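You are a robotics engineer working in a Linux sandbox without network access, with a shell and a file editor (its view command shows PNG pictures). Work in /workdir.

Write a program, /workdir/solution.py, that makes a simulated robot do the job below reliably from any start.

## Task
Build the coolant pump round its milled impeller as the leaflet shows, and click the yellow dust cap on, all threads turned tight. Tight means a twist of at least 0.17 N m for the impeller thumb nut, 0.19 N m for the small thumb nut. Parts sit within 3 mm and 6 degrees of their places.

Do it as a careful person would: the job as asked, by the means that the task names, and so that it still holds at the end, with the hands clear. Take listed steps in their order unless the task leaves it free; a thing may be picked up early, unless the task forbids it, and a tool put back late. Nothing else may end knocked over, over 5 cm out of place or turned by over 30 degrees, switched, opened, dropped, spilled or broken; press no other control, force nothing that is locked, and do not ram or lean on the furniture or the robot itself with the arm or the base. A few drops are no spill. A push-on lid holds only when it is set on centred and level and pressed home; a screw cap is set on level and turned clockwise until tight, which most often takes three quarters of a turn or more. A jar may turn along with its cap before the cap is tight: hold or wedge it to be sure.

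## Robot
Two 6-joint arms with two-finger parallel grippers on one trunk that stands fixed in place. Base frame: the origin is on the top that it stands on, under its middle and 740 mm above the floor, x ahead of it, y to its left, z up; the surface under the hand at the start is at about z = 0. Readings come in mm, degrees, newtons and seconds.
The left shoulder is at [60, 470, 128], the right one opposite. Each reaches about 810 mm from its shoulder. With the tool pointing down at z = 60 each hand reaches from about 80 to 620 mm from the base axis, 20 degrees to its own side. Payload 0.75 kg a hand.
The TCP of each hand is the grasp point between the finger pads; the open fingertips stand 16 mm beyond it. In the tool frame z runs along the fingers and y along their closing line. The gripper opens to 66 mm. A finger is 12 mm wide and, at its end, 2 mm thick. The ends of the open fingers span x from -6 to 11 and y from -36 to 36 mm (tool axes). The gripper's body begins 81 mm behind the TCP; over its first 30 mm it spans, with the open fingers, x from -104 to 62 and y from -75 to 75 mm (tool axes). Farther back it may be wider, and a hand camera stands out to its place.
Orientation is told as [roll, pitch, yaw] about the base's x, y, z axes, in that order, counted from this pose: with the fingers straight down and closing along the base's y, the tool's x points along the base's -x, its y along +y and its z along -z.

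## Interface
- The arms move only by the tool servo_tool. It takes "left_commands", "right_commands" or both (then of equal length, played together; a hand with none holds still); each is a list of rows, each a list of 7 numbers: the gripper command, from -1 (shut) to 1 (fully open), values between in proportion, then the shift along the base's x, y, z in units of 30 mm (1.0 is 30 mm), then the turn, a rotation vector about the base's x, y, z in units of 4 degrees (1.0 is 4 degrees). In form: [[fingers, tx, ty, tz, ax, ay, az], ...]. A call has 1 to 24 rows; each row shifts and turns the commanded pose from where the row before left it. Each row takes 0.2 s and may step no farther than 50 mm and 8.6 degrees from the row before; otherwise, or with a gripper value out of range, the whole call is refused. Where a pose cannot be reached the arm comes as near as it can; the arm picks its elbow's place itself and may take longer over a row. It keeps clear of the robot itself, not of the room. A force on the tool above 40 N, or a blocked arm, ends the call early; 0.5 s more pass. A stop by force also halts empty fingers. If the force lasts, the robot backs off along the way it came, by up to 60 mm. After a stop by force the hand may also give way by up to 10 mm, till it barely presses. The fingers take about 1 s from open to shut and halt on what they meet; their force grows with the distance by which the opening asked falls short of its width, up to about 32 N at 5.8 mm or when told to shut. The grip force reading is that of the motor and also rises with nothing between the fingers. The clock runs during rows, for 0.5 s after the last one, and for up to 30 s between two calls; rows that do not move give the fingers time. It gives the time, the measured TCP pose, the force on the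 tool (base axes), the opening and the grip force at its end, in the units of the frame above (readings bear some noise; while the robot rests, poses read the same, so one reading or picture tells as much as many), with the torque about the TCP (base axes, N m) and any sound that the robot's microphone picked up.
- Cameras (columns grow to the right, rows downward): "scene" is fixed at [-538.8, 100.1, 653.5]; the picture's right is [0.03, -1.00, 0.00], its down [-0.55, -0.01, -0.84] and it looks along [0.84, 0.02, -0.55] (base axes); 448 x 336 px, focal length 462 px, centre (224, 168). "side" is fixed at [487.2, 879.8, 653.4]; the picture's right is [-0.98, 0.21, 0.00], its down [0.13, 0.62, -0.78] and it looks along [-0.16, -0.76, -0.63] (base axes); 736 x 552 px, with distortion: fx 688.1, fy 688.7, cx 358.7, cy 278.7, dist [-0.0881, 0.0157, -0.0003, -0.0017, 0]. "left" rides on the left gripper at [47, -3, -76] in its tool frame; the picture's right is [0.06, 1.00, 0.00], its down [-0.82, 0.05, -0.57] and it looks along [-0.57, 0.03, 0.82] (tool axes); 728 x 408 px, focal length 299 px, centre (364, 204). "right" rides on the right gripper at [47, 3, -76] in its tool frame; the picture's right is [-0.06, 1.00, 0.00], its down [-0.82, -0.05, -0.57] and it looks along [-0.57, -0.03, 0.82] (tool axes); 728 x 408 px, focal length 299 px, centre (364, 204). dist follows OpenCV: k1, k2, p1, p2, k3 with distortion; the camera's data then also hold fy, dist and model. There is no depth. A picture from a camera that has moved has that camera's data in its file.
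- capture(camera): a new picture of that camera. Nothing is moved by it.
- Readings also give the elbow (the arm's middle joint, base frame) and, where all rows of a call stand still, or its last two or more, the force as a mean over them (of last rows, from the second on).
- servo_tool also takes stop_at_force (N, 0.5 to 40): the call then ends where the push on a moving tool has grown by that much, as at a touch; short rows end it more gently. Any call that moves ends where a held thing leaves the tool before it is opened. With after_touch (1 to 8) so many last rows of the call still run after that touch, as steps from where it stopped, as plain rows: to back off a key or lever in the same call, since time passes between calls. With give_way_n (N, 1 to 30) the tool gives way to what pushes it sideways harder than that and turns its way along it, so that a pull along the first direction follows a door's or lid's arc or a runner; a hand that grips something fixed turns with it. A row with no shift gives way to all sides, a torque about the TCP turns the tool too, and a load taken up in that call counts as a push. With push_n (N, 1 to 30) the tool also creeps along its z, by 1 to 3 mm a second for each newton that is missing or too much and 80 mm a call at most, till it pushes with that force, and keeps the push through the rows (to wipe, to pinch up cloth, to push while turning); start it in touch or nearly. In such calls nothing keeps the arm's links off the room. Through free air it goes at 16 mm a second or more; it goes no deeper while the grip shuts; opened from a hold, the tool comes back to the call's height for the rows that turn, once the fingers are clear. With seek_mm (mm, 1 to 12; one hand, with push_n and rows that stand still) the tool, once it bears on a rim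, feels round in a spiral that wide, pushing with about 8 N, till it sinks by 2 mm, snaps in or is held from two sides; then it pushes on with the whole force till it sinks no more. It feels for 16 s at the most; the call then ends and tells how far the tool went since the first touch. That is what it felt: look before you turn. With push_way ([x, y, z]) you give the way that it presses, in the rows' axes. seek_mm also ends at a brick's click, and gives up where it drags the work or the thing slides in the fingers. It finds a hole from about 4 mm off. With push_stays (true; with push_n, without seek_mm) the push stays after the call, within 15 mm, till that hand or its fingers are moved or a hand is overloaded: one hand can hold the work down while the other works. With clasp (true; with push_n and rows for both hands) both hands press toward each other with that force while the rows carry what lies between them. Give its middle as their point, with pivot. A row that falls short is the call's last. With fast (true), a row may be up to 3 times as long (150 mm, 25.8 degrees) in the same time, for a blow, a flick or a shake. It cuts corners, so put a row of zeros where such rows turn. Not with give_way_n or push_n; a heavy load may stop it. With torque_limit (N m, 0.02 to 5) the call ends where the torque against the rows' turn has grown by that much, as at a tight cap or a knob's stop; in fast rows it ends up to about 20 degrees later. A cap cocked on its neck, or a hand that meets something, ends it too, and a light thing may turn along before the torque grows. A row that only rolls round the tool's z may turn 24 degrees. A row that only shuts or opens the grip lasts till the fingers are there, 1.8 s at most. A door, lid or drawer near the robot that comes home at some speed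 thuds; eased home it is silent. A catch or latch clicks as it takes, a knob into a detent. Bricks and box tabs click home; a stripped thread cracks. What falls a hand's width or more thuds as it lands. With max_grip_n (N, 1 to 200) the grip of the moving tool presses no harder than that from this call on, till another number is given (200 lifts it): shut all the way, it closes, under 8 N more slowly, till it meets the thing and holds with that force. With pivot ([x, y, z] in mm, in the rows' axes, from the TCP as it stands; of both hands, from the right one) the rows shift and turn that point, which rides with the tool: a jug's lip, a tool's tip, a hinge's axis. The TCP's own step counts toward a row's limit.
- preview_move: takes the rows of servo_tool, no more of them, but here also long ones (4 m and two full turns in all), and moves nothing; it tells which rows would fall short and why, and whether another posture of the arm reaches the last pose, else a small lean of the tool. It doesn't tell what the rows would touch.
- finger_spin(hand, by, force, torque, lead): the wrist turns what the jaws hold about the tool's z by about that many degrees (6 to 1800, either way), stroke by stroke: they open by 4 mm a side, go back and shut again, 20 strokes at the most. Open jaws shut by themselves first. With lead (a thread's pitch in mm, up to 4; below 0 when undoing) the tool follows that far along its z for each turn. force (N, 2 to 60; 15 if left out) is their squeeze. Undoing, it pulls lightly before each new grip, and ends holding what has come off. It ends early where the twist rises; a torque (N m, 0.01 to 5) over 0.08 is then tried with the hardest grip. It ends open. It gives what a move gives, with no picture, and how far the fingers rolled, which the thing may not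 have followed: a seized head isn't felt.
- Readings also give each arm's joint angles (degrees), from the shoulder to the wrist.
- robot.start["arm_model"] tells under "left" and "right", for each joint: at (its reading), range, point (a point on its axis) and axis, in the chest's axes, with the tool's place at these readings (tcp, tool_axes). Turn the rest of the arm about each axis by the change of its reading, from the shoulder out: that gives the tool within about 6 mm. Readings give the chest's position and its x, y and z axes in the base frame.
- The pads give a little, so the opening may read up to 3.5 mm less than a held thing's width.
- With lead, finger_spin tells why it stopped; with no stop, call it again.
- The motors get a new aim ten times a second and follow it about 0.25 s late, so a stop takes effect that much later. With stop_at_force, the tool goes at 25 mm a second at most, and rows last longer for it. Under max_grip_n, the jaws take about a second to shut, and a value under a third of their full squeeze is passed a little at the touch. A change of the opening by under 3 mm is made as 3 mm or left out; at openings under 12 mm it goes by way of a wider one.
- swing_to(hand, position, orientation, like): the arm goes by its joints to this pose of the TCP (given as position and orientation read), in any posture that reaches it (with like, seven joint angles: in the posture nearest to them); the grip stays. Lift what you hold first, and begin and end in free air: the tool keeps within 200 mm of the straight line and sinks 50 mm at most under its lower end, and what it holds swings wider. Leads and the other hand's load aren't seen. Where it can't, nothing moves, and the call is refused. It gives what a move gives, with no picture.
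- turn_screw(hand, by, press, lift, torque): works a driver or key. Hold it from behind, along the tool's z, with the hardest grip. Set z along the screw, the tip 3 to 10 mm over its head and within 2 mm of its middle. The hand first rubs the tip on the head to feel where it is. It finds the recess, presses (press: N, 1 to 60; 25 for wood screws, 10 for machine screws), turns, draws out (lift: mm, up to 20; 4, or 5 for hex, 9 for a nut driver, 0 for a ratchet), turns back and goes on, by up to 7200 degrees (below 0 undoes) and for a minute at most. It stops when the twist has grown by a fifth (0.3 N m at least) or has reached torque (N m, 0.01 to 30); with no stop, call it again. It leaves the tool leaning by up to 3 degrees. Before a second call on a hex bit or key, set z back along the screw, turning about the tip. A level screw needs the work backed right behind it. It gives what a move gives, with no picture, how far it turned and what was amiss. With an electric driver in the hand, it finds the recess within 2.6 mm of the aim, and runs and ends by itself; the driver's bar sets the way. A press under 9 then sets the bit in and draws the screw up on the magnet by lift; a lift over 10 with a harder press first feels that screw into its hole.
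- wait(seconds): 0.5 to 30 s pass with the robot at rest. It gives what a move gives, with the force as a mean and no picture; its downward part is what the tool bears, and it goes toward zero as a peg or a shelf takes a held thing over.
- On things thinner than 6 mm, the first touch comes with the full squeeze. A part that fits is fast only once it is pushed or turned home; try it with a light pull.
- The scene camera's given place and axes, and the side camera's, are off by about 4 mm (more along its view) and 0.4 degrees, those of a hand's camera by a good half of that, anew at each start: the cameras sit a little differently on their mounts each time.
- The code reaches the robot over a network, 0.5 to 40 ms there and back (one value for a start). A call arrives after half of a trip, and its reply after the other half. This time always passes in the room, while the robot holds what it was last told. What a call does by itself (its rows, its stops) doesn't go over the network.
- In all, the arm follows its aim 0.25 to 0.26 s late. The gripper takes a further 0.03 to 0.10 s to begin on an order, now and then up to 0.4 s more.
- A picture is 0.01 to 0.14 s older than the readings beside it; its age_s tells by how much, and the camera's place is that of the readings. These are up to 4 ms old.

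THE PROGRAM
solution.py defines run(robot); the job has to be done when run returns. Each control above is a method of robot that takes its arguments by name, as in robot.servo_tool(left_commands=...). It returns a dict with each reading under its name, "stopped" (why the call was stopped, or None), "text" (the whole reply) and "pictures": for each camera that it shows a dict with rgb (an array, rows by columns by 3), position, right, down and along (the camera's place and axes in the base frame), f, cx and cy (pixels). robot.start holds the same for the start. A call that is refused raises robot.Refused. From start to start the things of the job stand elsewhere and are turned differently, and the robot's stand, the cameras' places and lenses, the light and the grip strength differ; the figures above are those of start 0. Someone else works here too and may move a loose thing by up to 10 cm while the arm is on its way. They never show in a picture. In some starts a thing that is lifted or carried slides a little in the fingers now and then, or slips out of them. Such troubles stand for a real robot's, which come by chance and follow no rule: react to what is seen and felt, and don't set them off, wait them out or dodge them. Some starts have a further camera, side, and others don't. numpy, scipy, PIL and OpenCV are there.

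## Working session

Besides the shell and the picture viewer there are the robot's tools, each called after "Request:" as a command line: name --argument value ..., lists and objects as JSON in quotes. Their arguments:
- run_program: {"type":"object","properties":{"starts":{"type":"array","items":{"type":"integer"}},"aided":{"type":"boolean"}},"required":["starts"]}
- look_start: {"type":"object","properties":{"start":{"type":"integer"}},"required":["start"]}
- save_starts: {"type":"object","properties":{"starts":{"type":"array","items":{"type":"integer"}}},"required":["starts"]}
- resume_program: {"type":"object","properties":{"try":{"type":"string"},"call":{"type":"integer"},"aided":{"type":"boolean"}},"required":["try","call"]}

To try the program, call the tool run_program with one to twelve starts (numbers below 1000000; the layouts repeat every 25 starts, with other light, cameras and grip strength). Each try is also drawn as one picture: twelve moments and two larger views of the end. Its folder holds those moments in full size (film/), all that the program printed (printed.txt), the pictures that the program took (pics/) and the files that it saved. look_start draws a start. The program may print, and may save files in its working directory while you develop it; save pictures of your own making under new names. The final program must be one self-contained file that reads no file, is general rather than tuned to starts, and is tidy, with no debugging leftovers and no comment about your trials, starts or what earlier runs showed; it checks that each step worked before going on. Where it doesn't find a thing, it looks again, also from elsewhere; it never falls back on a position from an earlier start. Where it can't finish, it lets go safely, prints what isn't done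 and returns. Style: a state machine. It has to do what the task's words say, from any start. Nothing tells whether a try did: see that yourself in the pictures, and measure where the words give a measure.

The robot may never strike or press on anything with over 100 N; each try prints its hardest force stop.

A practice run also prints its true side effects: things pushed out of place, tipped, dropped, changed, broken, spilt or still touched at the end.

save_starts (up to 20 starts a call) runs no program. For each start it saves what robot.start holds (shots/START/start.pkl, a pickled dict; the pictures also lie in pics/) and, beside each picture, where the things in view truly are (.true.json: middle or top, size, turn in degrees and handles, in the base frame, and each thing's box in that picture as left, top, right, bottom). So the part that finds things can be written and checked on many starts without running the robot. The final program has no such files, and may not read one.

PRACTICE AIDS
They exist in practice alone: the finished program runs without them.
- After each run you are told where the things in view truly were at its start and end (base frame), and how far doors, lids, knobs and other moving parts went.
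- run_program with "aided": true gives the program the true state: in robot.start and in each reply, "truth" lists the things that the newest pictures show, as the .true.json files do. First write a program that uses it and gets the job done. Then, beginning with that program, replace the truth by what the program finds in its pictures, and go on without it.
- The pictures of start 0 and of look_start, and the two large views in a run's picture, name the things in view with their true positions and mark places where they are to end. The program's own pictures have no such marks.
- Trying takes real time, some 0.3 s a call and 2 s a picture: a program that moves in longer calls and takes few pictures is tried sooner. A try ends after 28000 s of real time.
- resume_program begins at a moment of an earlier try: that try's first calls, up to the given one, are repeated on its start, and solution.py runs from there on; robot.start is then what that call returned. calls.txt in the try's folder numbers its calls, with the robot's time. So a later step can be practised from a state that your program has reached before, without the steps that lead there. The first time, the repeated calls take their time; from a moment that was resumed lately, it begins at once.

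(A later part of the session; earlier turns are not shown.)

```bash
cd /workdir; cat src/c_parts.py src/d_vision.py
```

```text
# --------------------------------------------------------------------- parts

MOUNTS = {"left": pose([47, -3, -76], rot([-28.08, -26.44, 83.63])),      # the hand cameras in the tool frame
          "right": pose([47, 3, -76], rot([-26.86, -28.51, 90.21]))}
TIP = np.array([3.7, 0.0, 15.5])        # the middle between the fingertips in the tool frame


def finger_points(points, width, side):
    return (np.array(points, float) + [0, width / 2, 0]) * [1, side, 1]


def fingers_shape(width):
    shape = Shape()
    for side in (-1, 1):
        shape.line(*finger_points([(8.5, 2.2, 16), (17.86, 21.7, -30)], width, side), 14)
        shape.line(*finger_points([(8.5, -0.04, 15.6), (-1, -0.14, 15.45)], width, side), 8)
        shape.line(*finger_points([(-1.2, -0.09, 15), (-21.38, 5.57, -40)], width, side), 14)
    return shape


def finger_outlines(width):
    blade = [(8.5, 2.2, 16), (8.6, 0, 15.6), (-1.2, -0.1, 15.4), (-32.4, 8.7, -70), (-32.4, 90, -70), (21.9, 30.2, -50)]
    knee = [(25.5, 14, -40), (25.5, 90, -40), (-32.4, 200, -70), (-32.4, 14, -70)]
    return [finger_points(points, width, side) for points in (blade, knee) for side in (-1, 1)]


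def hand_balls(width):
    """Balls (x, y, z, radius) that fill the hand."""
    balls = [(x, y, -95, 20) for x in (-14, 14) for y in (-57, -28, 0, 28, 57)]
    balls += [(-78, 0, -110, 31), (-45, 0, -115, 22), (48, 0, -86, 17), (0, 0, -135, 35), (0, 0, -175, 35)]
    for z in (14.5, 11, 6, 0, -8, -17, -27, -38, -50, -64):
        back, front, inner, outer = (np.interp(-z, (-15.5, 30, 48), run) for run in
                                     ((-1.2, -17.7, -25), (8.6, 17.9, 25), (0, 4.7, 6.5), (2.2, 21.7, 27)))
        radius = (outer - inner) / 2
        balls += [(x, side * (width / 2 + inner + radius), z, radius) for side in (-1, 1)
                  for x in np.linspace(back + 0.7 * radius, front - 0.7 * radius, 3)]
    return np.array(balls, float)


AXIS = (0, 0)
STUDS, STUD_CIRCLE, STUD_TOP = (90, 210, 330), 53.0, 101.0
HOLES, HOLE_CIRCLE = (150, 270), 52.0
PLATE, SHAFT_TOP = 39.0, 98.7
POCKETS, POCKET_FLOOR = (-25.0, 25.0), 4.0      # where the pins stand in their holder


def rectangle(x, y, z):
    return [(x, y, z), (-x, y, z), (-x, -y, z), (x, -y, z)]


def pedestal_shape():
    shape = Shape()
    shape.outline(rectangle(62, 64, PLATE), 14)
    shape.outline(rectangle(62, 64, 25), 6, 0.3)
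    shape.outline(rectangle(79.5, 66.8, 6), 6, 0.3)
    shape.box(AXIS, 0, 62, 64, 25, PLATE)
    shape.box(AXIS, 0, 79.5, 66.8, 0, 6)
    for angle in HOLES:
        shape.circle(polar(HOLE_CIRCLE, angle), 4.2, PLATE, 10)
    for angle in STUDS:
        shape.wall(polar(STUD_CIRCLE, angle), 2.76, PLATE, STUD_TOP - 1, 8)
        shape.circle(polar(STUD_CIRCLE, angle), 2.0, STUD_TOP - 0.2, 6, 0.7)
    shape.wall(AXIS, 5.9, PLATE, 57, 3)
    shape.circle(AXIS, 5.9, PLATE, 10, 0.5)
    shape.circle(AXIS, 5.9, 57, 10, 0.5)
    shape.wall(AXIS, 5.55, 57, 78, 3, 0.3)
    shape.wall(AXIS, 3.93, 78, SHAFT_TOP - 1, 3)
    shape.circle(AXIS, 3.0, SHAFT_TOP, 8)
    return shape


def ring_shape(radius, bore, foot, top, rim=None):
    shape = Shape()
    shape.circle(AXIS, rim or radius, top - 0.4, 28)
    shape.circle(AXIS, bore, top, 16)
    shape.circle(AXIS, radius, foot + 0.4, 28, 0.5)
    shape.wall(AXIS, radius, foot, top - 0.4, 2, bore=bore)
    return shape


def pin_shape():
    shape = Shape()
    shape.wall(AXIS, 3.95, 1, 39, 10)
    shape.circle(AXIS, 2.85, 40, 10)
    shape.circle(AXIS, 3.95, 1, 12, 0.7)
    return shape


def holder_shape():
    shape = Shape()
    shape.outline(rectangle(45, 18, 20), 10)
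    shape.outline(rectangle(45, 18, 0), 6, 0.4)
    shape.box(AXIS, 0, 45, 18, 0, 20)
    for x in POCKETS:
        shape.circle((x, 0), 4.8, 20, 10, 0.3)
    return shape


def impeller_shape():
    shape = Shape()
    shape.circle(AXIS, 28, 2, 36, 0.7)
    shape.circle(AXIS, 10.5, 31, 24)
    shape.outline([polar(5.95, angle, 31) for angle in range(0, 360, 60)], 4)
    shape.wall(AXIS, 28, 0, 2, 0)
    shape.wall(AXIS, 22, 2, 11, 0)
    shape.wall(AXIS, 10.5, 22, 31, 2, 0.5, bore=5)
    shape.wall(AXIS, 10.5, 11, 22, 0)
    return shape


def impeller_nut_shape():
    shape = Shape()
    shape.circle(AXIS, 10.9, 0, 24)
    for radius, foot, top, count in ((10.9, 0, 11.6, 3), (8, 11.6, 17.2, 0), (3, 17.2, 20.4, 0)):
        shape.wall(AXIS, radius, foot, top, count)
        shape.circle(AXIS, radius, top, int(2 * radius) + 4, 0.6)
    return shape


def eared_shape(ears, bore, top):
    """A disc with rounded ears, each given by its angle, reach, half width and hole."""
    shape, radius = Shape(), 38.0
    for (angle, reach, half, hole), (later, _, later_half, _) in zip(ears, ears[1:] + ears[:1]):
        arc = (angle + np.degrees(np.arcsin(half / radius)),
               angle + (later - angle) % 360 - np.degrees(np.arcsin(later_half / radius)))
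        for z, count, weight in ((top, 8, 1.0), (0, 6, 0.4)):
            shape.circle(polar(reach, angle), half, z, count, weight, (angle - 90, angle + 90))
            shape.circle(AXIS, radius, z, 2 + int((arc[1] - arc[0]) / 12), weight, arc)
            for side in (polar(half, angle + 90), polar(half, angle - 90)):
                shape.line(polar(37, angle, z) + side, polar(reach, angle, z) + side, count // 2, weight)
        shape.circle(polar(reach, angle), hole, top, 8)
        shape.wall(polar(reach, angle), half, 0, top, int(top // 12), 0.5, bore=hole)
        shape.box(polar((reach - hole + 35) / 2, angle), angle, (reach - hole - 35) / 2, half, 0, top)
    shape.wall(AXIS, radius, 0, top, int(top // 12), 0.5, bore=bore)
    return shape


def casing_shape():
    ears = [(angle, STUD_CIRCLE, 9.5, 3.5) for angle in STUDS] + [(angle, HOLE_CIRCLE, 9.0, 4.55) for angle in HOLES]
    shape = eared_shape(sorted(ears), 30, 40)
    shape.circle(AXIS, 30, 40, 30)
    shape.circle(AXIS, 30, 0, 20, 0.4)
    return shape


def cover_shape():
    shape = eared_shape([(angle, STUD_CIRCLE, 9.5, 3.5) for angle in STUDS], 12.75, 8)
    shape.wall(AXIS, 17.5, 8, 37.5, 4, 0.5, bore=12.75)
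    shape.circle(AXIS, 17.5, 8, 16, 0.3)
    shape.circle(AXIS, 16.9, 38, 20, 0.5)
    shape.circle(AXIS, 12.75, 38, 20)
    return shape


def cap_shape():
    shape = Shape()
    shape.circle(AXIS, 20.4, 12, 36)
    shape.circle(AXIS, 20.4, 0, 36, 0.6)
    shape.wall(AXIS, 20.4, 0, 12, 2)
    return shape


class Kind:
    """A kind of part: its looks, its size and where the fingertips take it."""

    def __init__(self, name, shape, colours, radius, height, period, width, grip_z, squeeze):
        self.name, self.shape, self.colours, self.radius, self.height = name, shape, colours, radius, height
        self.period = period        # the turn after which it looks the same; 0 for a round part
        self.width, self.grip_z, self.squeeze = width, grip_z, squeeze

    def balls(self):
        size = min(self.radius, self.height / 2)
        return np.array([(*polar(self.radius - size, angle, z), size) for angle in range(0, 360, 60)
                         for z in {size, self.height - size}])


SEAL = Kind("shaft seal", ring_shape(13.9, 6.1, 0, 9), {"black"}, 14, 9, 0, 28, 2.5, 12)
SPACER = Kind("bronze spacer", ring_shape(10.2, 6.0, 0, 9), {"yellow", "white"}, 10.5, 9, 0, 21, 2.5, 200)
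PIN = Kind("dowel pin", pin_shape(), {"white"}, 4, 40, 0, 8, 26, 200)
IMPELLER = Kind("impeller", impeller_shape(), {"white"}, 28, 31, 60, 21, 23, 200)
IMPELLER_NUT = Kind("impeller thumb nut", impeller_nut_shape(), {"black"}, 11, 21, 0, 22, 3.5, 200)
CASING = Kind("casing", casing_shape(), {"blue"}, 64, 40, 360, 8, 22, 200)
COVER = Kind("inlet cover", cover_shape(), {"white"}, 62.5, 38, 120, 35, 22, 200)
NUT = Kind("small thumb nut", ring_shape(12.2, 3.15, 5.2, 16, 11.9), {"yellow", "white"}, 12.5, 16, 0, 25, 7.5, 200)
CAP = Kind("dust cap", cap_shape(), {"yellow"}, 20.5, 13, 0, 41, 4, 12)
HOLDER = Kind("dowel holder", holder_shape(), {"white"}, 48, 44, 180, 36, 8, 200)
PEDESTAL = Kind("pedestal", pedestal_shape(), {"green"}, 100, STUD_TOP, 360, 0, 0, 0)


# -------------------------------------------------------------------- vision

class Picture:
    """One camera picture, with the means to fit shapes to it. Poses here are in the camera's frame."""

    BINS = 8

    def __init__(self, data):
        self.rgb = np.ascontiguousarray(data["rgb"][:, :, :3], np.uint8)
        self.height, self.width = self.rgb.shape[:2]
        self.focal = np.array([data["f"], data.get("fy", data["f"])])
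        self.centre = np.array([data["cx"], data["cy"]]) - 0.5
        if data.get("dist") is not None:
            K = np.diag([*self.focal, 1.0])
            K[:2, 2] = self.centre
            self.rgb = cv2.undistort(self.rgb, K, np.array(data["dist"], float))
        axes = np.array([data["right"], data["down"], data["along"]], float).T
        self.told = pose(data["position"], Rotation.from_matrix(axes).as_matrix())
        self.camera = self.told
        self.free = np.ones((self.height, self.width), np.uint8)
        lab = cv2.cvtColor(self.rgb.astype(np.float32) / 255, cv2.COLOR_RGB2Lab)
        self.lab = lab
        self.tone = np.dstack([cv2.GaussianBlur(lab[:, :, 0], (0, 0), 0.5),
                               1.5 * cv2.GaussianBlur(lab[:, :, 1:], (0, 0), 0.8)])
        self._edge_maps = None

    def project(self, points):
        return points[..., :2] / np.maximum(points[..., 2:], 1.0) * self.focal + self.centre

    def ray(self, pixel):
        return np.r_[(np.asarray(pixel, float) - self.centre) / self.focal, 1.0]

    def on_plane(self, pixel, z):
        """Where the ray of a pixel meets the level plane at height z."""
        ray = self.camera[:3, :3] @ self.ray(pixel)
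        return self.camera[:3, 3] + ray * (z - self.camera[2, 3]) / min(ray[2], -1e-3)

    def shows(self, pixels, border=2):
        u, v = np.round(pixels).astype(int).T
        inside = (u >= border) & (v >= border) & (u < self.width - border) & (v < self.height - border)
        return inside & (self.free[np.clip(v, 0, self.height - 1), np.clip(u, 0, self.width - 1)] > 0)

    @staticmethod
    def sample(image, pixels):
        pixels = np.asarray(pixels, np.float32)
        return cv2.remap(image, pixels[..., 0], pixels[..., 1], cv2.INTER_LINEAR, borderMode=cv2.BORDER_REPLICATE)

    def visible_edges(self, shape, T, screens=(), clip=True):
        """Edge points of a shape that nothing hides: their numbers, places, pixels, normals and weights."""
        eye = inverse(T)[:3, 3]
        points, tangents, weights = shape.edges(eye)
        seen = carry(T, points)
        pixels = self.project(seen)
        keep = (weights > 0) & (seen[:, 2] > 15) & ~shape.hides(points, eye)
        if clip:
            keep &= self.shows(pixels)
        for other, U in screens:
            back = inverse(U)
            keep &= ~other.hides(carry(back, seen), back[:3, 3], margin=1.0)
        along = self.project(seen + 0.1 * tangents @ T[:3, :3].T) - pixels
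        along /= np.maximum(norm(along, axis=1, keepdims=True), 1e-9)
        normals = np.c_[-along[:, 1], along[:, 0]]
        return np.flatnonzero(keep), points[keep], pixels[keep], normals[keep], weights[keep]

    def find_edges(self, pixels, normals, reach):
        """Along each normal, the offset, strength and brightness step of the likeliest edge."""
        steps = np.arange(-np.ceil(reach) - 1, np.ceil(reach) + 1.01, 0.5)
        line = pixels[:, None] + normals[:, None] * steps[None, :, None]
        side = np.c_[normals[:, 1], -normals[:, 0]][:, None]
        profile = sum(self.sample(self.tone, line + k * side) for k in (-0.8, 0, 0.8)) / 3
        change = profile[:, 2:] - profile[:, :-2]
        slope = norm(change, axis=2)
        before, middle, after = slope[:, :-2], slope[:, 1:-1], slope[:, 2:]
        worth = middle * ((middle >= before) & (middle >= after)) * np.exp(-0.5 * (steps[2:-2] / reach) ** 2)
        rows, best = np.arange(len(pixels)), worth.argmax(1)
        before, middle, after = before[rows, best], middle[rows, best], after[rows, best]
        offset = steps[2:-2][best] + 0.25 * np.clip((after - before) / np.maximum(2 * middle - before - after, 1e-6), -1, 1)
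        strength = np.where(worth[rows, best] > 0, middle, 0)
        return offset, strength, change[rows, best + 1, 0] / np.maximum(middle, 1e-6)

    def fit(self, shape, T, spread, reaches=(4, 2.5, 1.5, 1.5), screens=(), prior=None):
        """Moves a shape from T till its edges lie on the picture's.

        spread is how far it may lie from prior: three shifts and three turns in its own axes.
        """
        prior = T if prior is None else prior
        stiffness = np.diag(1 / np.r_[spread, 0.25] ** 2)
        glow, result = 0.0, Fit(T, 0.0, 0, stiffness[:6, :6])
        for reach in reaches:
            _, points, pixels, normals, weights = self.visible_edges(shape, T, screens)
            if len(points) < 8:
                return Fit(T, 0.0, 0, stiffness[:6, :6])
            offset, strength, brighter = self.find_edges(pixels, normals, reach)
            found = pixels + normals * offset[:, None]
            trust = weights * strength ** 2 / (strength ** 2 + 3.0 ** 2)
            for scale in (reach / 2, reach / 3, reach / 4):
                seen = carry(T, points)
                now = self.project(seen)
                miss = ((found - now) * normals).sum(1) + glow * brighter
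                pull = np.c_[normals * self.focal, -((now - self.centre) * normals).sum(1)] / seen[:, 2:] @ T[:3, :3]
                J = np.c_[pull, np.cross(points, pull) * np.pi / 180, -brighter]
                w = trust / (1 + (miss / scale) ** 2) ** 2 / 0.5 ** 2
                H = J.T @ (J * w[:, None]) + stiffness
                step = np.linalg.solve(H, J.T @ (w * miss) - stiffness @ np.r_[step_between(prior, T), glow])
                T, glow = nudge(T, step), glow + step[6]
            hit = trust * np.exp(-0.5 * (miss / 0.7) ** 2)
            result = Fit(T, hit.sum() / weights.sum(), weights.sum(), np.linalg.inv(np.linalg.inv(H)[:6, :6]))
        return result

    def edge_maps(self):
        """For each direction, how much of an edge runs that way at or near each pixel."""
        if self._edge_maps is None:
            gx, gy = (cv2.Sobel(self.tone, cv2.CV_32F, *d, scale=1 / 8) for d in ((1, 0), (0, 1)))
            xx, xy, yy = (gx * gx).sum(2), (gx * gy).sum(2), (gy * gy).sum(2)
            maps = []
            for a in np.arange(self.BINS) * np.pi / self.BINS:
                c, s = np.float32(np.cos(a)), np.float32(np.sin(a))
                across = np.maximum(c * c * xx + 2 * c * s * xy + s * s * yy, 0)
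                clean = np.maximum(across - 3 * (xx + yy - across), 0)
                maps.append(cv2.GaussianBlur(clean / (clean + 3.0 ** 2), (0, 0), 1.0))
            maps = np.array(maps)
            self._edge_maps = np.where(self.free > 0, maps, np.float32(0.15))
        return self._edge_maps

    def slide(self, shape, T, reach, screens=()):
        """Slides a shape in its own x-y plane, by up to reach pixels, to where most edges agree."""
        _, points, pixels, normals, weights = self.visible_edges(shape, T, screens, clip=False)
        if len(points) < 8:
            return 0.0, T
        maps = self.edge_maps()
        bins = np.round(np.arctan2(normals[:, 1], normals[:, 0]) / np.pi * self.BINS).astype(int) % self.BINS
        reach = int(reach)
        total = np.full((2 * reach + 1, 2 * reach + 1), 0.15 * weights.sum(), np.float32)
        for (u, v), k, weight in zip(np.round(pixels).astype(int) - reach, bins, weights):
            u0, v0, u1, v1 = max(u, 0), max(v, 0), min(u + 2 * reach + 1, self.width), min(v + 2 * reach + 1, self.height)
            if u1 > u0 and v1 > v0:
                total[v0 - v:v1 - v, u0 - u:u1 - u] += weight * (maps[k, v0:v1, u0:u1] - 0.15)
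        dv, du = np.unravel_index(total.argmax(), total.shape)
        inside = self.shows(pixels, 0)
        middle = carry(T, points[inside].mean(0) if inside.any() else points.mean(0))
        ray = self.ray(self.project(middle) + (du - reach, dv - reach))
        facing = ray @ T[:3, 2]
        if facing * (middle @ T[:3, 2]) <= 1e-3:
            return 0.0, T
        return float(total.max() / weights.sum()), shifted(T, ray * (middle @ T[:3, 2]) / facing - middle)

    def search(self, shape, T, spread, reach, turns=(0,), screens=(), tries=3):
        """The best fit of a shape that lies up to reach pixels from T, turned by one of turns."""
        starts = sorted((self.slide(shape, T @ pose(axes=rot_z(turn)), reach, screens) for turn in turns),
                        key=lambda start: -start[0])
        return max((self.fit(shape, U, spread, screens=screens) for _, U in starts[:tries]), key=lambda f: f.worth)


class Fit:
    """A fitted pose, the share and the number of edge points that bear it out, and its sureness."""

    def __init__(self, T, share, count, information):
        self.T, self.share, self.count, self.information = T, share, count, information
        self.worth = share * count / (count + 15)
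```

```bash
cd /workdir; cat src/e_arm.py src/f_room.py
```

```text
# ---------------------------------------------------------------------- arms

def spin(axis, angles):
    """Turns about the y (1) or z (2) axis, for an array of angles."""
    i, j = (axis + 1) % 3, (axis + 2) % 3
    a = np.radians(angles)
    R = np.zeros(a.shape + (3, 3))
    R[..., axis, axis] = 1
    R[..., i, i] = R[..., j, j] = np.cos(a)
    R[..., j, i] = np.sin(a)
    R[..., i, j] = -np.sin(a)
    return R


class Linkage:
    """An arm's ideal geometry. Its angles are waist, shoulder, elbow, roll, pitch and twist."""

    def __init__(self, model, chest):
        points = np.array(model["point"], float)
        self.shoulder = points[1] + chest
        upper = points[3] - points[1]
        self.upper = rot([0, -model["at"][1], 0]) @ [np.hypot(*upper[:2]) * np.sign(model["at"][1] + 11.2), 0, upper[2]]
        self.fore, self.hand = norm(points[5] - points[3]), norm(model["tcp"] - points[5])

    def joints(self, angles):
        """The elbow, the wrist and the tool's pose, for one set of angles or many."""
        a = np.moveaxis(np.asarray(angles, float), -1, 0)
        waist = spin(2, a[0])
        forearm = waist @ spin(1, a[1] + a[2])
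        elbow = self.shoulder + waist @ spin(1, a[1]) @ self.upper
        wrist = elbow + self.fore * forearm[..., 2]
        T = np.zeros(a[0].shape + (4, 4))
        T[..., :3, :3] = forearm @ spin(2, a[3]) @ spin(1, a[4]) @ spin(2, a[5])
        T[..., :3, 3], T[..., 3, 3] = wrist + self.hand * T[..., :3, 2], 1
        return elbow, wrist, T

    def forward(self, angles):
        return self.joints(angles)[2]

    def solve(self, T):
        """The angles for one pose or many; out of reach, the arm is stretched toward it."""
        x, y, z = np.moveaxis(T[..., :3, 3] - self.hand * T[..., :3, 2] - self.shoulder, -1, 0)
        span, upper, crook = np.sqrt(x * x + y * y + z * z), norm(self.upper), bearing(self.upper[::-2])
        bend = np.arccos(np.clip((span ** 2 - upper ** 2 - self.fore ** 2) / (2 * upper * self.fore), -1, 1))
        lean = np.arctan2(np.hypot(x, y), z) - np.arctan2(self.fore * np.sin(bend), upper + self.fore * np.cos(bend))
        waist, shoulder, elbow = np.degrees(np.arctan2(y, x)), np.degrees(lean) - crook, np.degrees(bend) + crook
        R = np.swapaxes(spin(2, waist) @ spin(1, shoulder + elbow), -1, -2) @ T[..., :3, :3]
        wrist = np.degrees([np.arctan2(R[..., 1, 2], R[..., 0, 2]), np.arccos(np.clip(R[..., 2, 2], -1, 1)),
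                            np.arctan2(R[..., 2, 1], -R[..., 2, 0])])
        return np.stack([waist, shoulder, elbow, *wrist], -1)


class Calibration:
    """A Kalman filter that learns, from pictures of the pedestal, where it stands and how the arms err.

    For each arm: six offsets of the joints, six of its foot, and six for the coarseness of the present
    readings. Then the pedestal's x, y and turn.
    """

    COARSE = 0.045
    SPREAD = [1.0, 0.5, 0.5, 2.0, 2.0, 4.0] + [1.2, 1.2, 1.0, 0.2, 0.2, 0.2] + [COARSE] * 6
    DRIFT = [0.01] * 6 + [0.03] * 3 + [0.005] * 3 + [0] * 6

    def __init__(self):
        self.state = np.zeros(39)
        self.doubt = np.diag(np.r_[self.SPREAD, self.SPREAD, 50, 50, 20] ** 2)

    def errors(self, arm, state=None):
        part = (self.state if state is None else state)[18 * arm.number:]
        foot = pose(arm.linkage.shoulder)
        return part[:6] + part[12:18], nudge(foot, part[6:12]) @ inverse(foot)

    def pedestal(self, state=None):
        x, y, turn = (self.state if state is None else state)[36:]
        return pose([x, y, 0], rot_z(turn))

    def forget(self, numbers, values, spreads):
        self.state[numbers] = values
        self.doubt[numbers, :] = self.doubt[:, numbers] = 0
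        self.doubt[numbers, numbers] = np.square(spreads)

    def pedestal_anew(self, T):
        self.forget([36, 37, 38], [T[0, 3], T[1, 3], bearing(T[:3, 0])], [50, 50, 20])

    def joints_moved(self, arm, moved):
        self.forget(18 * arm.number + 12 + np.flatnonzero(moved), 0, self.COARSE)

    def learn(self, arm, fit, gate):
        """Takes in a fit of the pedestal, unless it is too unlikely. Tells whether it did."""
        def miss(state):
            offsets, foot = self.errors(arm, state)
            camera = foot @ arm.linkage.forward(arm.angles + offsets) @ arm.mount
            return step_between(fit.T, inverse(camera) @ self.pedestal(state))

        noise = 2 * np.linalg.inv(fit.information) + np.diag([0.12, 0.12, 0.2, 0.06, 0.06, 0.04]) ** 2
        doubt = self.doubt + np.diag(np.r_[self.DRIFT, self.DRIFT, 0.05, 0.05, 0.03] ** 2)
        state, J = self.state, np.zeros((6, 39))
        for _ in range(3):
            now = miss(state)
            for i in np.r_[18 * arm.number + np.arange(18), 36:39]:
                J[:, i] = (miss(state + 0.01 * (np.arange(39) == i)) - now) / 0.01
            news, weight = J @ (state - self.state) - now, np.linalg.inv(J @ doubt @ J.T + noise)
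            gain = doubt @ J.T @ weight
            state = self.state + gain @ news
        arm.surprise = news @ weight @ news
        if arm.surprise > gate:
            return False
        self.state, self.doubt = state, doubt - gain @ J @ doubt
        self.doubt = (self.doubt + self.doubt.T) / 2
        return True


class Arm:
    """One arm. Poses are true ones, as far as the calibration knows; angles are those of the motors.

    A joint with friction rests short of its aim. lead is how far each aim lies ahead of its joint;
    slack, from -1 to 1, is where the joint stands within its play.
    """

    FINE = np.array([0.04, 0.08, 0.05, 0.04, 0.04, 0.12])
    LOWEST = np.array([-172, -100, 30, -170, 10, -168])
    HIGHEST = np.array([172, 68, 168, 170, 122, 168])
    OPEN = 66.0

    def __init__(self, robot, hand, calibration):
        self.robot, self.hand, self.calibration = robot, hand, calibration
        self.number = list(MOUNTS).index(hand)
        self.linkage = Linkage(robot.start["arm_model"][hand], np.array(robot.start["chest position"], float))
        self.lead, self.slack, self.angles = np.zeros(6), np.zeros(6), np.zeros(6)
        self.opening, self.mount = self.OPEN, MOUNTS[hand]
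        self.load, self.held = None, None       # the thing in the fingers, and its pose in the tool frame
        self.take_readings(robot.start)

    def take_readings(self, reply):
        axes = Rotation.from_euler("xyz", reply[self.hand + "_orientation"], degrees=True).as_matrix() @ DOWN
        before, self.angles = self.angles, self.linkage.solve(pose(reply[self.hand + "_position"], axes))
        self.calibration.joints_moved(self, np.abs(self.angles - before) > self.FINE)
        self.width, self.force = reply[self.hand + "_width"], np.array(reply[self.hand + "_ft_force"], float)
        self.reply = reply
        return self.angles - before

    def pose_at(self, angles):
        offsets, foot = self.calibration.errors(self)
        return foot @ self.linkage.forward(angles + offsets)

    def angles_for(self, T):
        offsets, foot = self.calibration.errors(self)
        return self.linkage.solve(inverse(foot) @ T) - offsets

    def allows(self, angles):
        return ((angles > self.LOWEST) & (angles < self.HIGHEST)).all(-1)

    @property
    def pose(self):
        return self.pose_at(self.angles)

    def play(self, angles):
        radius = norm(self.linkage.forward(angles)[:2, 3] - self.linkage.shoulder[:2])
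        return np.array([0.12, 0.28 + 0.0016 * radius, 0.42, 0.14, 0.22, 0.18])

    def balls(self, angles, width, load=True):
        """The middles and radii of balls that fill the arm, the hand and its load, for a list of angles."""
        offsets, foot = self.calibration.errors(self)
        elbow, wrist, T = self.linkage.joints(np.asarray(angles) + offsets)
        hand = hand_balls(width)
        if load and self.load:
            part = self.load.kind.balls()
            hand = np.vstack([hand, np.c_[carry(self.held, part[:, :3]), part[:, 3]]])
        along = np.linspace(0, 1, 6)[:, None]
        middles = np.concatenate([hand[:, :3] @ np.swapaxes(T[:, :3, :3], 1, 2) + T[:, None, :3, 3],
                                  elbow[:, None] * (1 - along) + wrist[:, None] * along], 1)
        return carry(foot, middles), np.r_[hand[:, 3], np.full(6, 38.0)]

    def look(self):
        return self.mounted(Picture(self.robot.capture(camera=self.hand)["pictures"][self.hand]))

    def mounted(self, picture):
        """Gives a picture of this hand's camera its place, and masks the fingers."""
        picture.camera = self.pose @ self.mount
        covered = np.zeros_like(picture.free)
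        for outline in finger_outlines(self.width):
            cv2.fillPoly(covered, [np.round(picture.project(carry(inverse(self.mount), outline))).astype(np.int32)], 1)
        picture.free = 1 - cv2.dilate(covered, np.ones((7, 7), np.uint8))
        return picture

    def find_mount(self, picture):
        """Finds from the fingers' outlines how the camera sits on the hand."""
        fit = picture.fit(fingers_shape(self.width), inverse(MOUNTS[self.hand]), (2, 2, 2, 0.25, 0.25, 0.25),
                          reaches=(20, 10, 5, 2.5, 1.5))
        if fit.share > 0.7:
            self.mount = inverse(fit.T)
        return fit.share > 0.7

    def rows(self, aims):
        poses = self.linkage.forward(np.array(aims))
        return [[self.opening / 33 - 1, *((B[:3, 3] - A[:3, 3]) / 30).tolist(),
                 *(rotvec(B[:3, :3] @ A[:3, :3].T) / 4).tolist()] for A, B in zip(poses, poses[1:])]

    def send(self, rows, **options):
        """Runs rows. Tells whether they ran as told; if not, the robot has set its aim anew."""
        reply = self.robot.servo_tool(**{self.hand + "_commands": rows}, **options)
        self.take_readings(reply)
        whole = not reply["stopped"] and "short by" not in reply["text"]
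        if not whole or "push_n" in options:
            self.lead, self.slack = np.zeros(6), self.slack - self.lead / self.play(self.angles)
        return whole

    def note_move(self, start, aim, told, way):
        """A joint that went about as far as told stands at the end of its play; any other has wound up."""
        moved, lead = self.angles - start, aim - self.angles
        free = (np.abs(told) > 0.1) & (np.abs(moved - told) < 0.4 * np.abs(told))
        self.slack = np.where(free, way, self.slack + (lead - self.lead) / self.play(self.angles))
        self.lead = lead
        self.calibration.joints_moved(self, np.abs(told) > self.FINE)

    def follow(self, path, **options):
        """Takes the joints through a list of angles, making up for the play wherever one turns back."""
        path = list(path)
        while path:
            start, slack, reached = self.angles, self.slack, self.angles
            aims = [self.angles + self.lead]
            while path and len(aims) < 21:
                step = path[0] - reached
                moving = np.abs(step) > self.FINE
                turned = np.where(moving, np.sign(step), slack)
                aim = aims[-1] + step * moving + (turned - slack) * self.play(path.pop(0))
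                shift = step_between(*self.linkage.forward(np.array([aims[-1], aim])))
                pieces = int(max(norm(shift[:3]) / 46, norm(shift[3:]) / 8)) + 1
                aims += list(np.linspace(aims[-1], aim, pieces + 1)[1:])
                slack, reached = turned, reached + step * moving
            if not self.send(self.rows(aims), **options):
                return False
            self.note_move(start, aims[-1], reached - start, slack)
        return True

    def sweep(self, stations):
        """A smooth list of angles through the stations, a row apart."""
        stations = np.array([self.angles, *stations])
        fine = np.vstack([np.linspace(a, b, 12, endpoint=False) for a, b in zip(stations, stations[1:])] + [stations[-1]])
        poses = self.linkage.forward(fine)
        rows = np.r_[0, np.cumsum([max(norm(s[:3]) / 40, norm(s[3:]) / 7, 1e-9) for s in map(step_between, poses, poses[1:])])]
        marks = np.linspace(0, 1, int(rows[-1]) + 3)
        marks = rows[-1] * np.interp(marks, (0, marks[1], marks[-2], 1), (0, marks[1] / 2, (marks[-2] + 1) / 2, 1))
        return np.array([np.interp(marks[1:], rows, column) for column in fine.T]).T

    def glide(self, T, pace=12.0, **options):
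        """Goes to a pose along a straight line, by pace mm a row."""
        start = self.pose
        step = step_between(start, T)
        count = int(max(norm(step[:3]) / pace, norm(step[3:]) / 6)) + 1
        return self.follow([self.angles_for(nudge(start, step * (k + 1) / count)) for k in range(count)], **options)

    def creep(self, step, pace=3.0, **options):
        """Shifts the tool without turning it. Only the waist's play is made up for, so that this
        is exact as long as the tool goes on sinking."""
        start, goal = self.angles, self.angles_for(shifted(self.pose, step))
        now, then = self.linkage.forward(np.array([start, goal]))[:, :3, 3]
        step, turn = then - now, goal[0] - start[0]
        if abs(turn) > self.FINE[0] and np.sign(turn) * self.slack[0] < 1:
            step += np.cross(UP, now - self.linkage.shoulder) * np.radians((np.sign(turn) - self.slack[0]) * self.play(start)[0])
        aim = self.linkage.solve(shifted(self.linkage.forward(start + self.lead), step))
        count = min(int(norm(step) / pace) + 1, 24)
        if not self.send([[self.opening / 33 - 1, *(step / count / 30).tolist(), 0, 0, 0]] * count, **options):
            return False
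        self.note_move(start, aim, goal - start, np.sign(goal - start))
        self.slack[0] = np.clip(self.slack[0], -1, 1)
        return True

    def relax(self):
        """Sets the aims to the middle of the joints' play, so that the tool neither presses nor creeps."""
        aim = self.angles + self.lead
        ease = aim - self.slack * self.play(self.angles)
        pieces = int(norm(step_between(*self.linkage.forward(np.array([aim, ease])))) / 8) + 1
        if self.send(self.rows(np.linspace(aim, ease, pieces + 1))):
            self.lead, self.slack = ease - self.angles, np.zeros(6)

    def twist(self, by, pace=23.0, **options):
        """Turns the last joint alone; clockwise from above is positive."""
        aim, turn = self.angles + self.lead, np.array([0, 0, 0, 0, 0, by])
        if not self.send(self.rows(np.linspace(aim, aim + turn, int(abs(by) / pace) + 2)), **options):
            return False
        self.note_move(aim - self.lead, aim + turn, turn, np.sign(turn))
        return True

    @property
    def torque(self):
        """The twist with which the hand's load resists a clockwise turn."""
        return -float(np.dot(self.reply[self.hand + "_wrist_torque"], self.linkage.forward(self.angles)[:3, 2]))

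    def rise(self, height, pace=10.0):
        """Goes straight up till the tool is that high."""
        goal = shifted(self.pose, [0, 0, height - self.pose[2, 3]])
        for _ in range(3):
            if self.pose[2, 3] < height - 5:
                self.glide(goal, pace)

    def miss(self, T, point):
        """The way from a point of the tool to where it is at pose T."""
        return carry(T, point) - carry(self.pose, point)

    def grip(self, opening, force=200):
        self.opening = float(np.clip(opening, 0, self.OPEN))
        self.send([[self.opening / 33 - 1, 0, 0, 0, 0, 0, 0]], max_grip_n=force)


# ---------------------------------------------------------------------- room

class Thing:
    def __init__(self, kind, T):
        self.kind, self.T, self.shape = kind, T, kind.shape


def solid(cylinders=(), boxes=()):
    shape = Shape()
    shape.cylinders, shape.boxes = list(cylinders), list(boxes)
    return shape


class Room:
    """What stands where, and ways for the arms that keep clear of it."""

    def __init__(self, arms):
        self.things = []
        self.fixtures = [(solid([(0, 0, 45, 0, 0, 40), (0, 0, 32, 0, 40, 95)]), pose()),
                         (solid([(0, 0, 22, 0, 0, 600)]), pose([0, 0, 70], rot([0, -18.4, 0])))]
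        self.fixtures += [(solid([(0, 0, 105, 0, 0, 20), (0, 0, 66, 0, 20, 150), (-135, 0, 50, 0, 0, 50)]),
                           pose(arm.linkage.shoulder * [1, 1, 0])) for arm in arms]

    def gap(self, middles, radii, but=()):
        """For each set of balls, how near it comes to anything."""
        least = np.full(len(middles), 100.0)
        for shape, T in self.fixtures + [(thing.shape, thing.T) for thing in self.things if thing not in but]:
            least = np.minimum(least, (shape.gap(carry(inverse(T), middles)) - radii).min(1))
        return least

    def clearance(self, arm, angles, width, but=(), load=True):
        return self.gap(*arm.balls(angles, width, load), but=(*but, arm.load))

    def route(self, arm, goal):
        """The shortest of a few ways to the angles goal that keeps clear, or else the clearest."""
        def raised(angles, height, radius):
            T = arm.linkage.forward(angles)
            T[2, 3] = max(T[2, 3], height)
            wrist = T[:3, 3] - arm.linkage.hand * T[:3, 2] - arm.linkage.shoulder
            now = norm(wrist[:2])
            wanted = min(max(now, 190), radius, np.sqrt(max(588 ** 2 - wrist[2] ** 2, 1e4)))
            return arm.linkage.solve(shifted(T, np.r_[wrist[:2] * (wanted / now - 1), 0]))

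        width = arm.width if arm.load else max(arm.width, arm.opening)
        ends = self.clearance(arm, [arm.angles, goal], width)
        best = None
        for height, radius in itertools.product((0, 140, 200, 260, 330), (600, 400, 300, 200)):
            stations = [raised(arm.angles, height, 600), raised(arm.angles, height, radius),
                        raised(goal, height, radius), raised(goal, height, 600), goal]
            path = arm.sweep(stations if height or radius < 600 else [goal])
            middles, radii = arm.balls(path, width)
            gaps = np.minimum(self.gap(middles, radii, (arm.load,)), (middles[..., 2] - radii).min(1))
            steps = np.arange(len(path))
            wanted = np.minimum(45, np.minimum(ends[0] + 8 * steps, ends[1] + 8 * steps[::-1]))
            cost = len(path) + 4 * max((wanted - gaps).max(), 0)
            if best is None or cost < best[0]:
                best = cost, path, gaps.min()
        return best[1], best[2]
```

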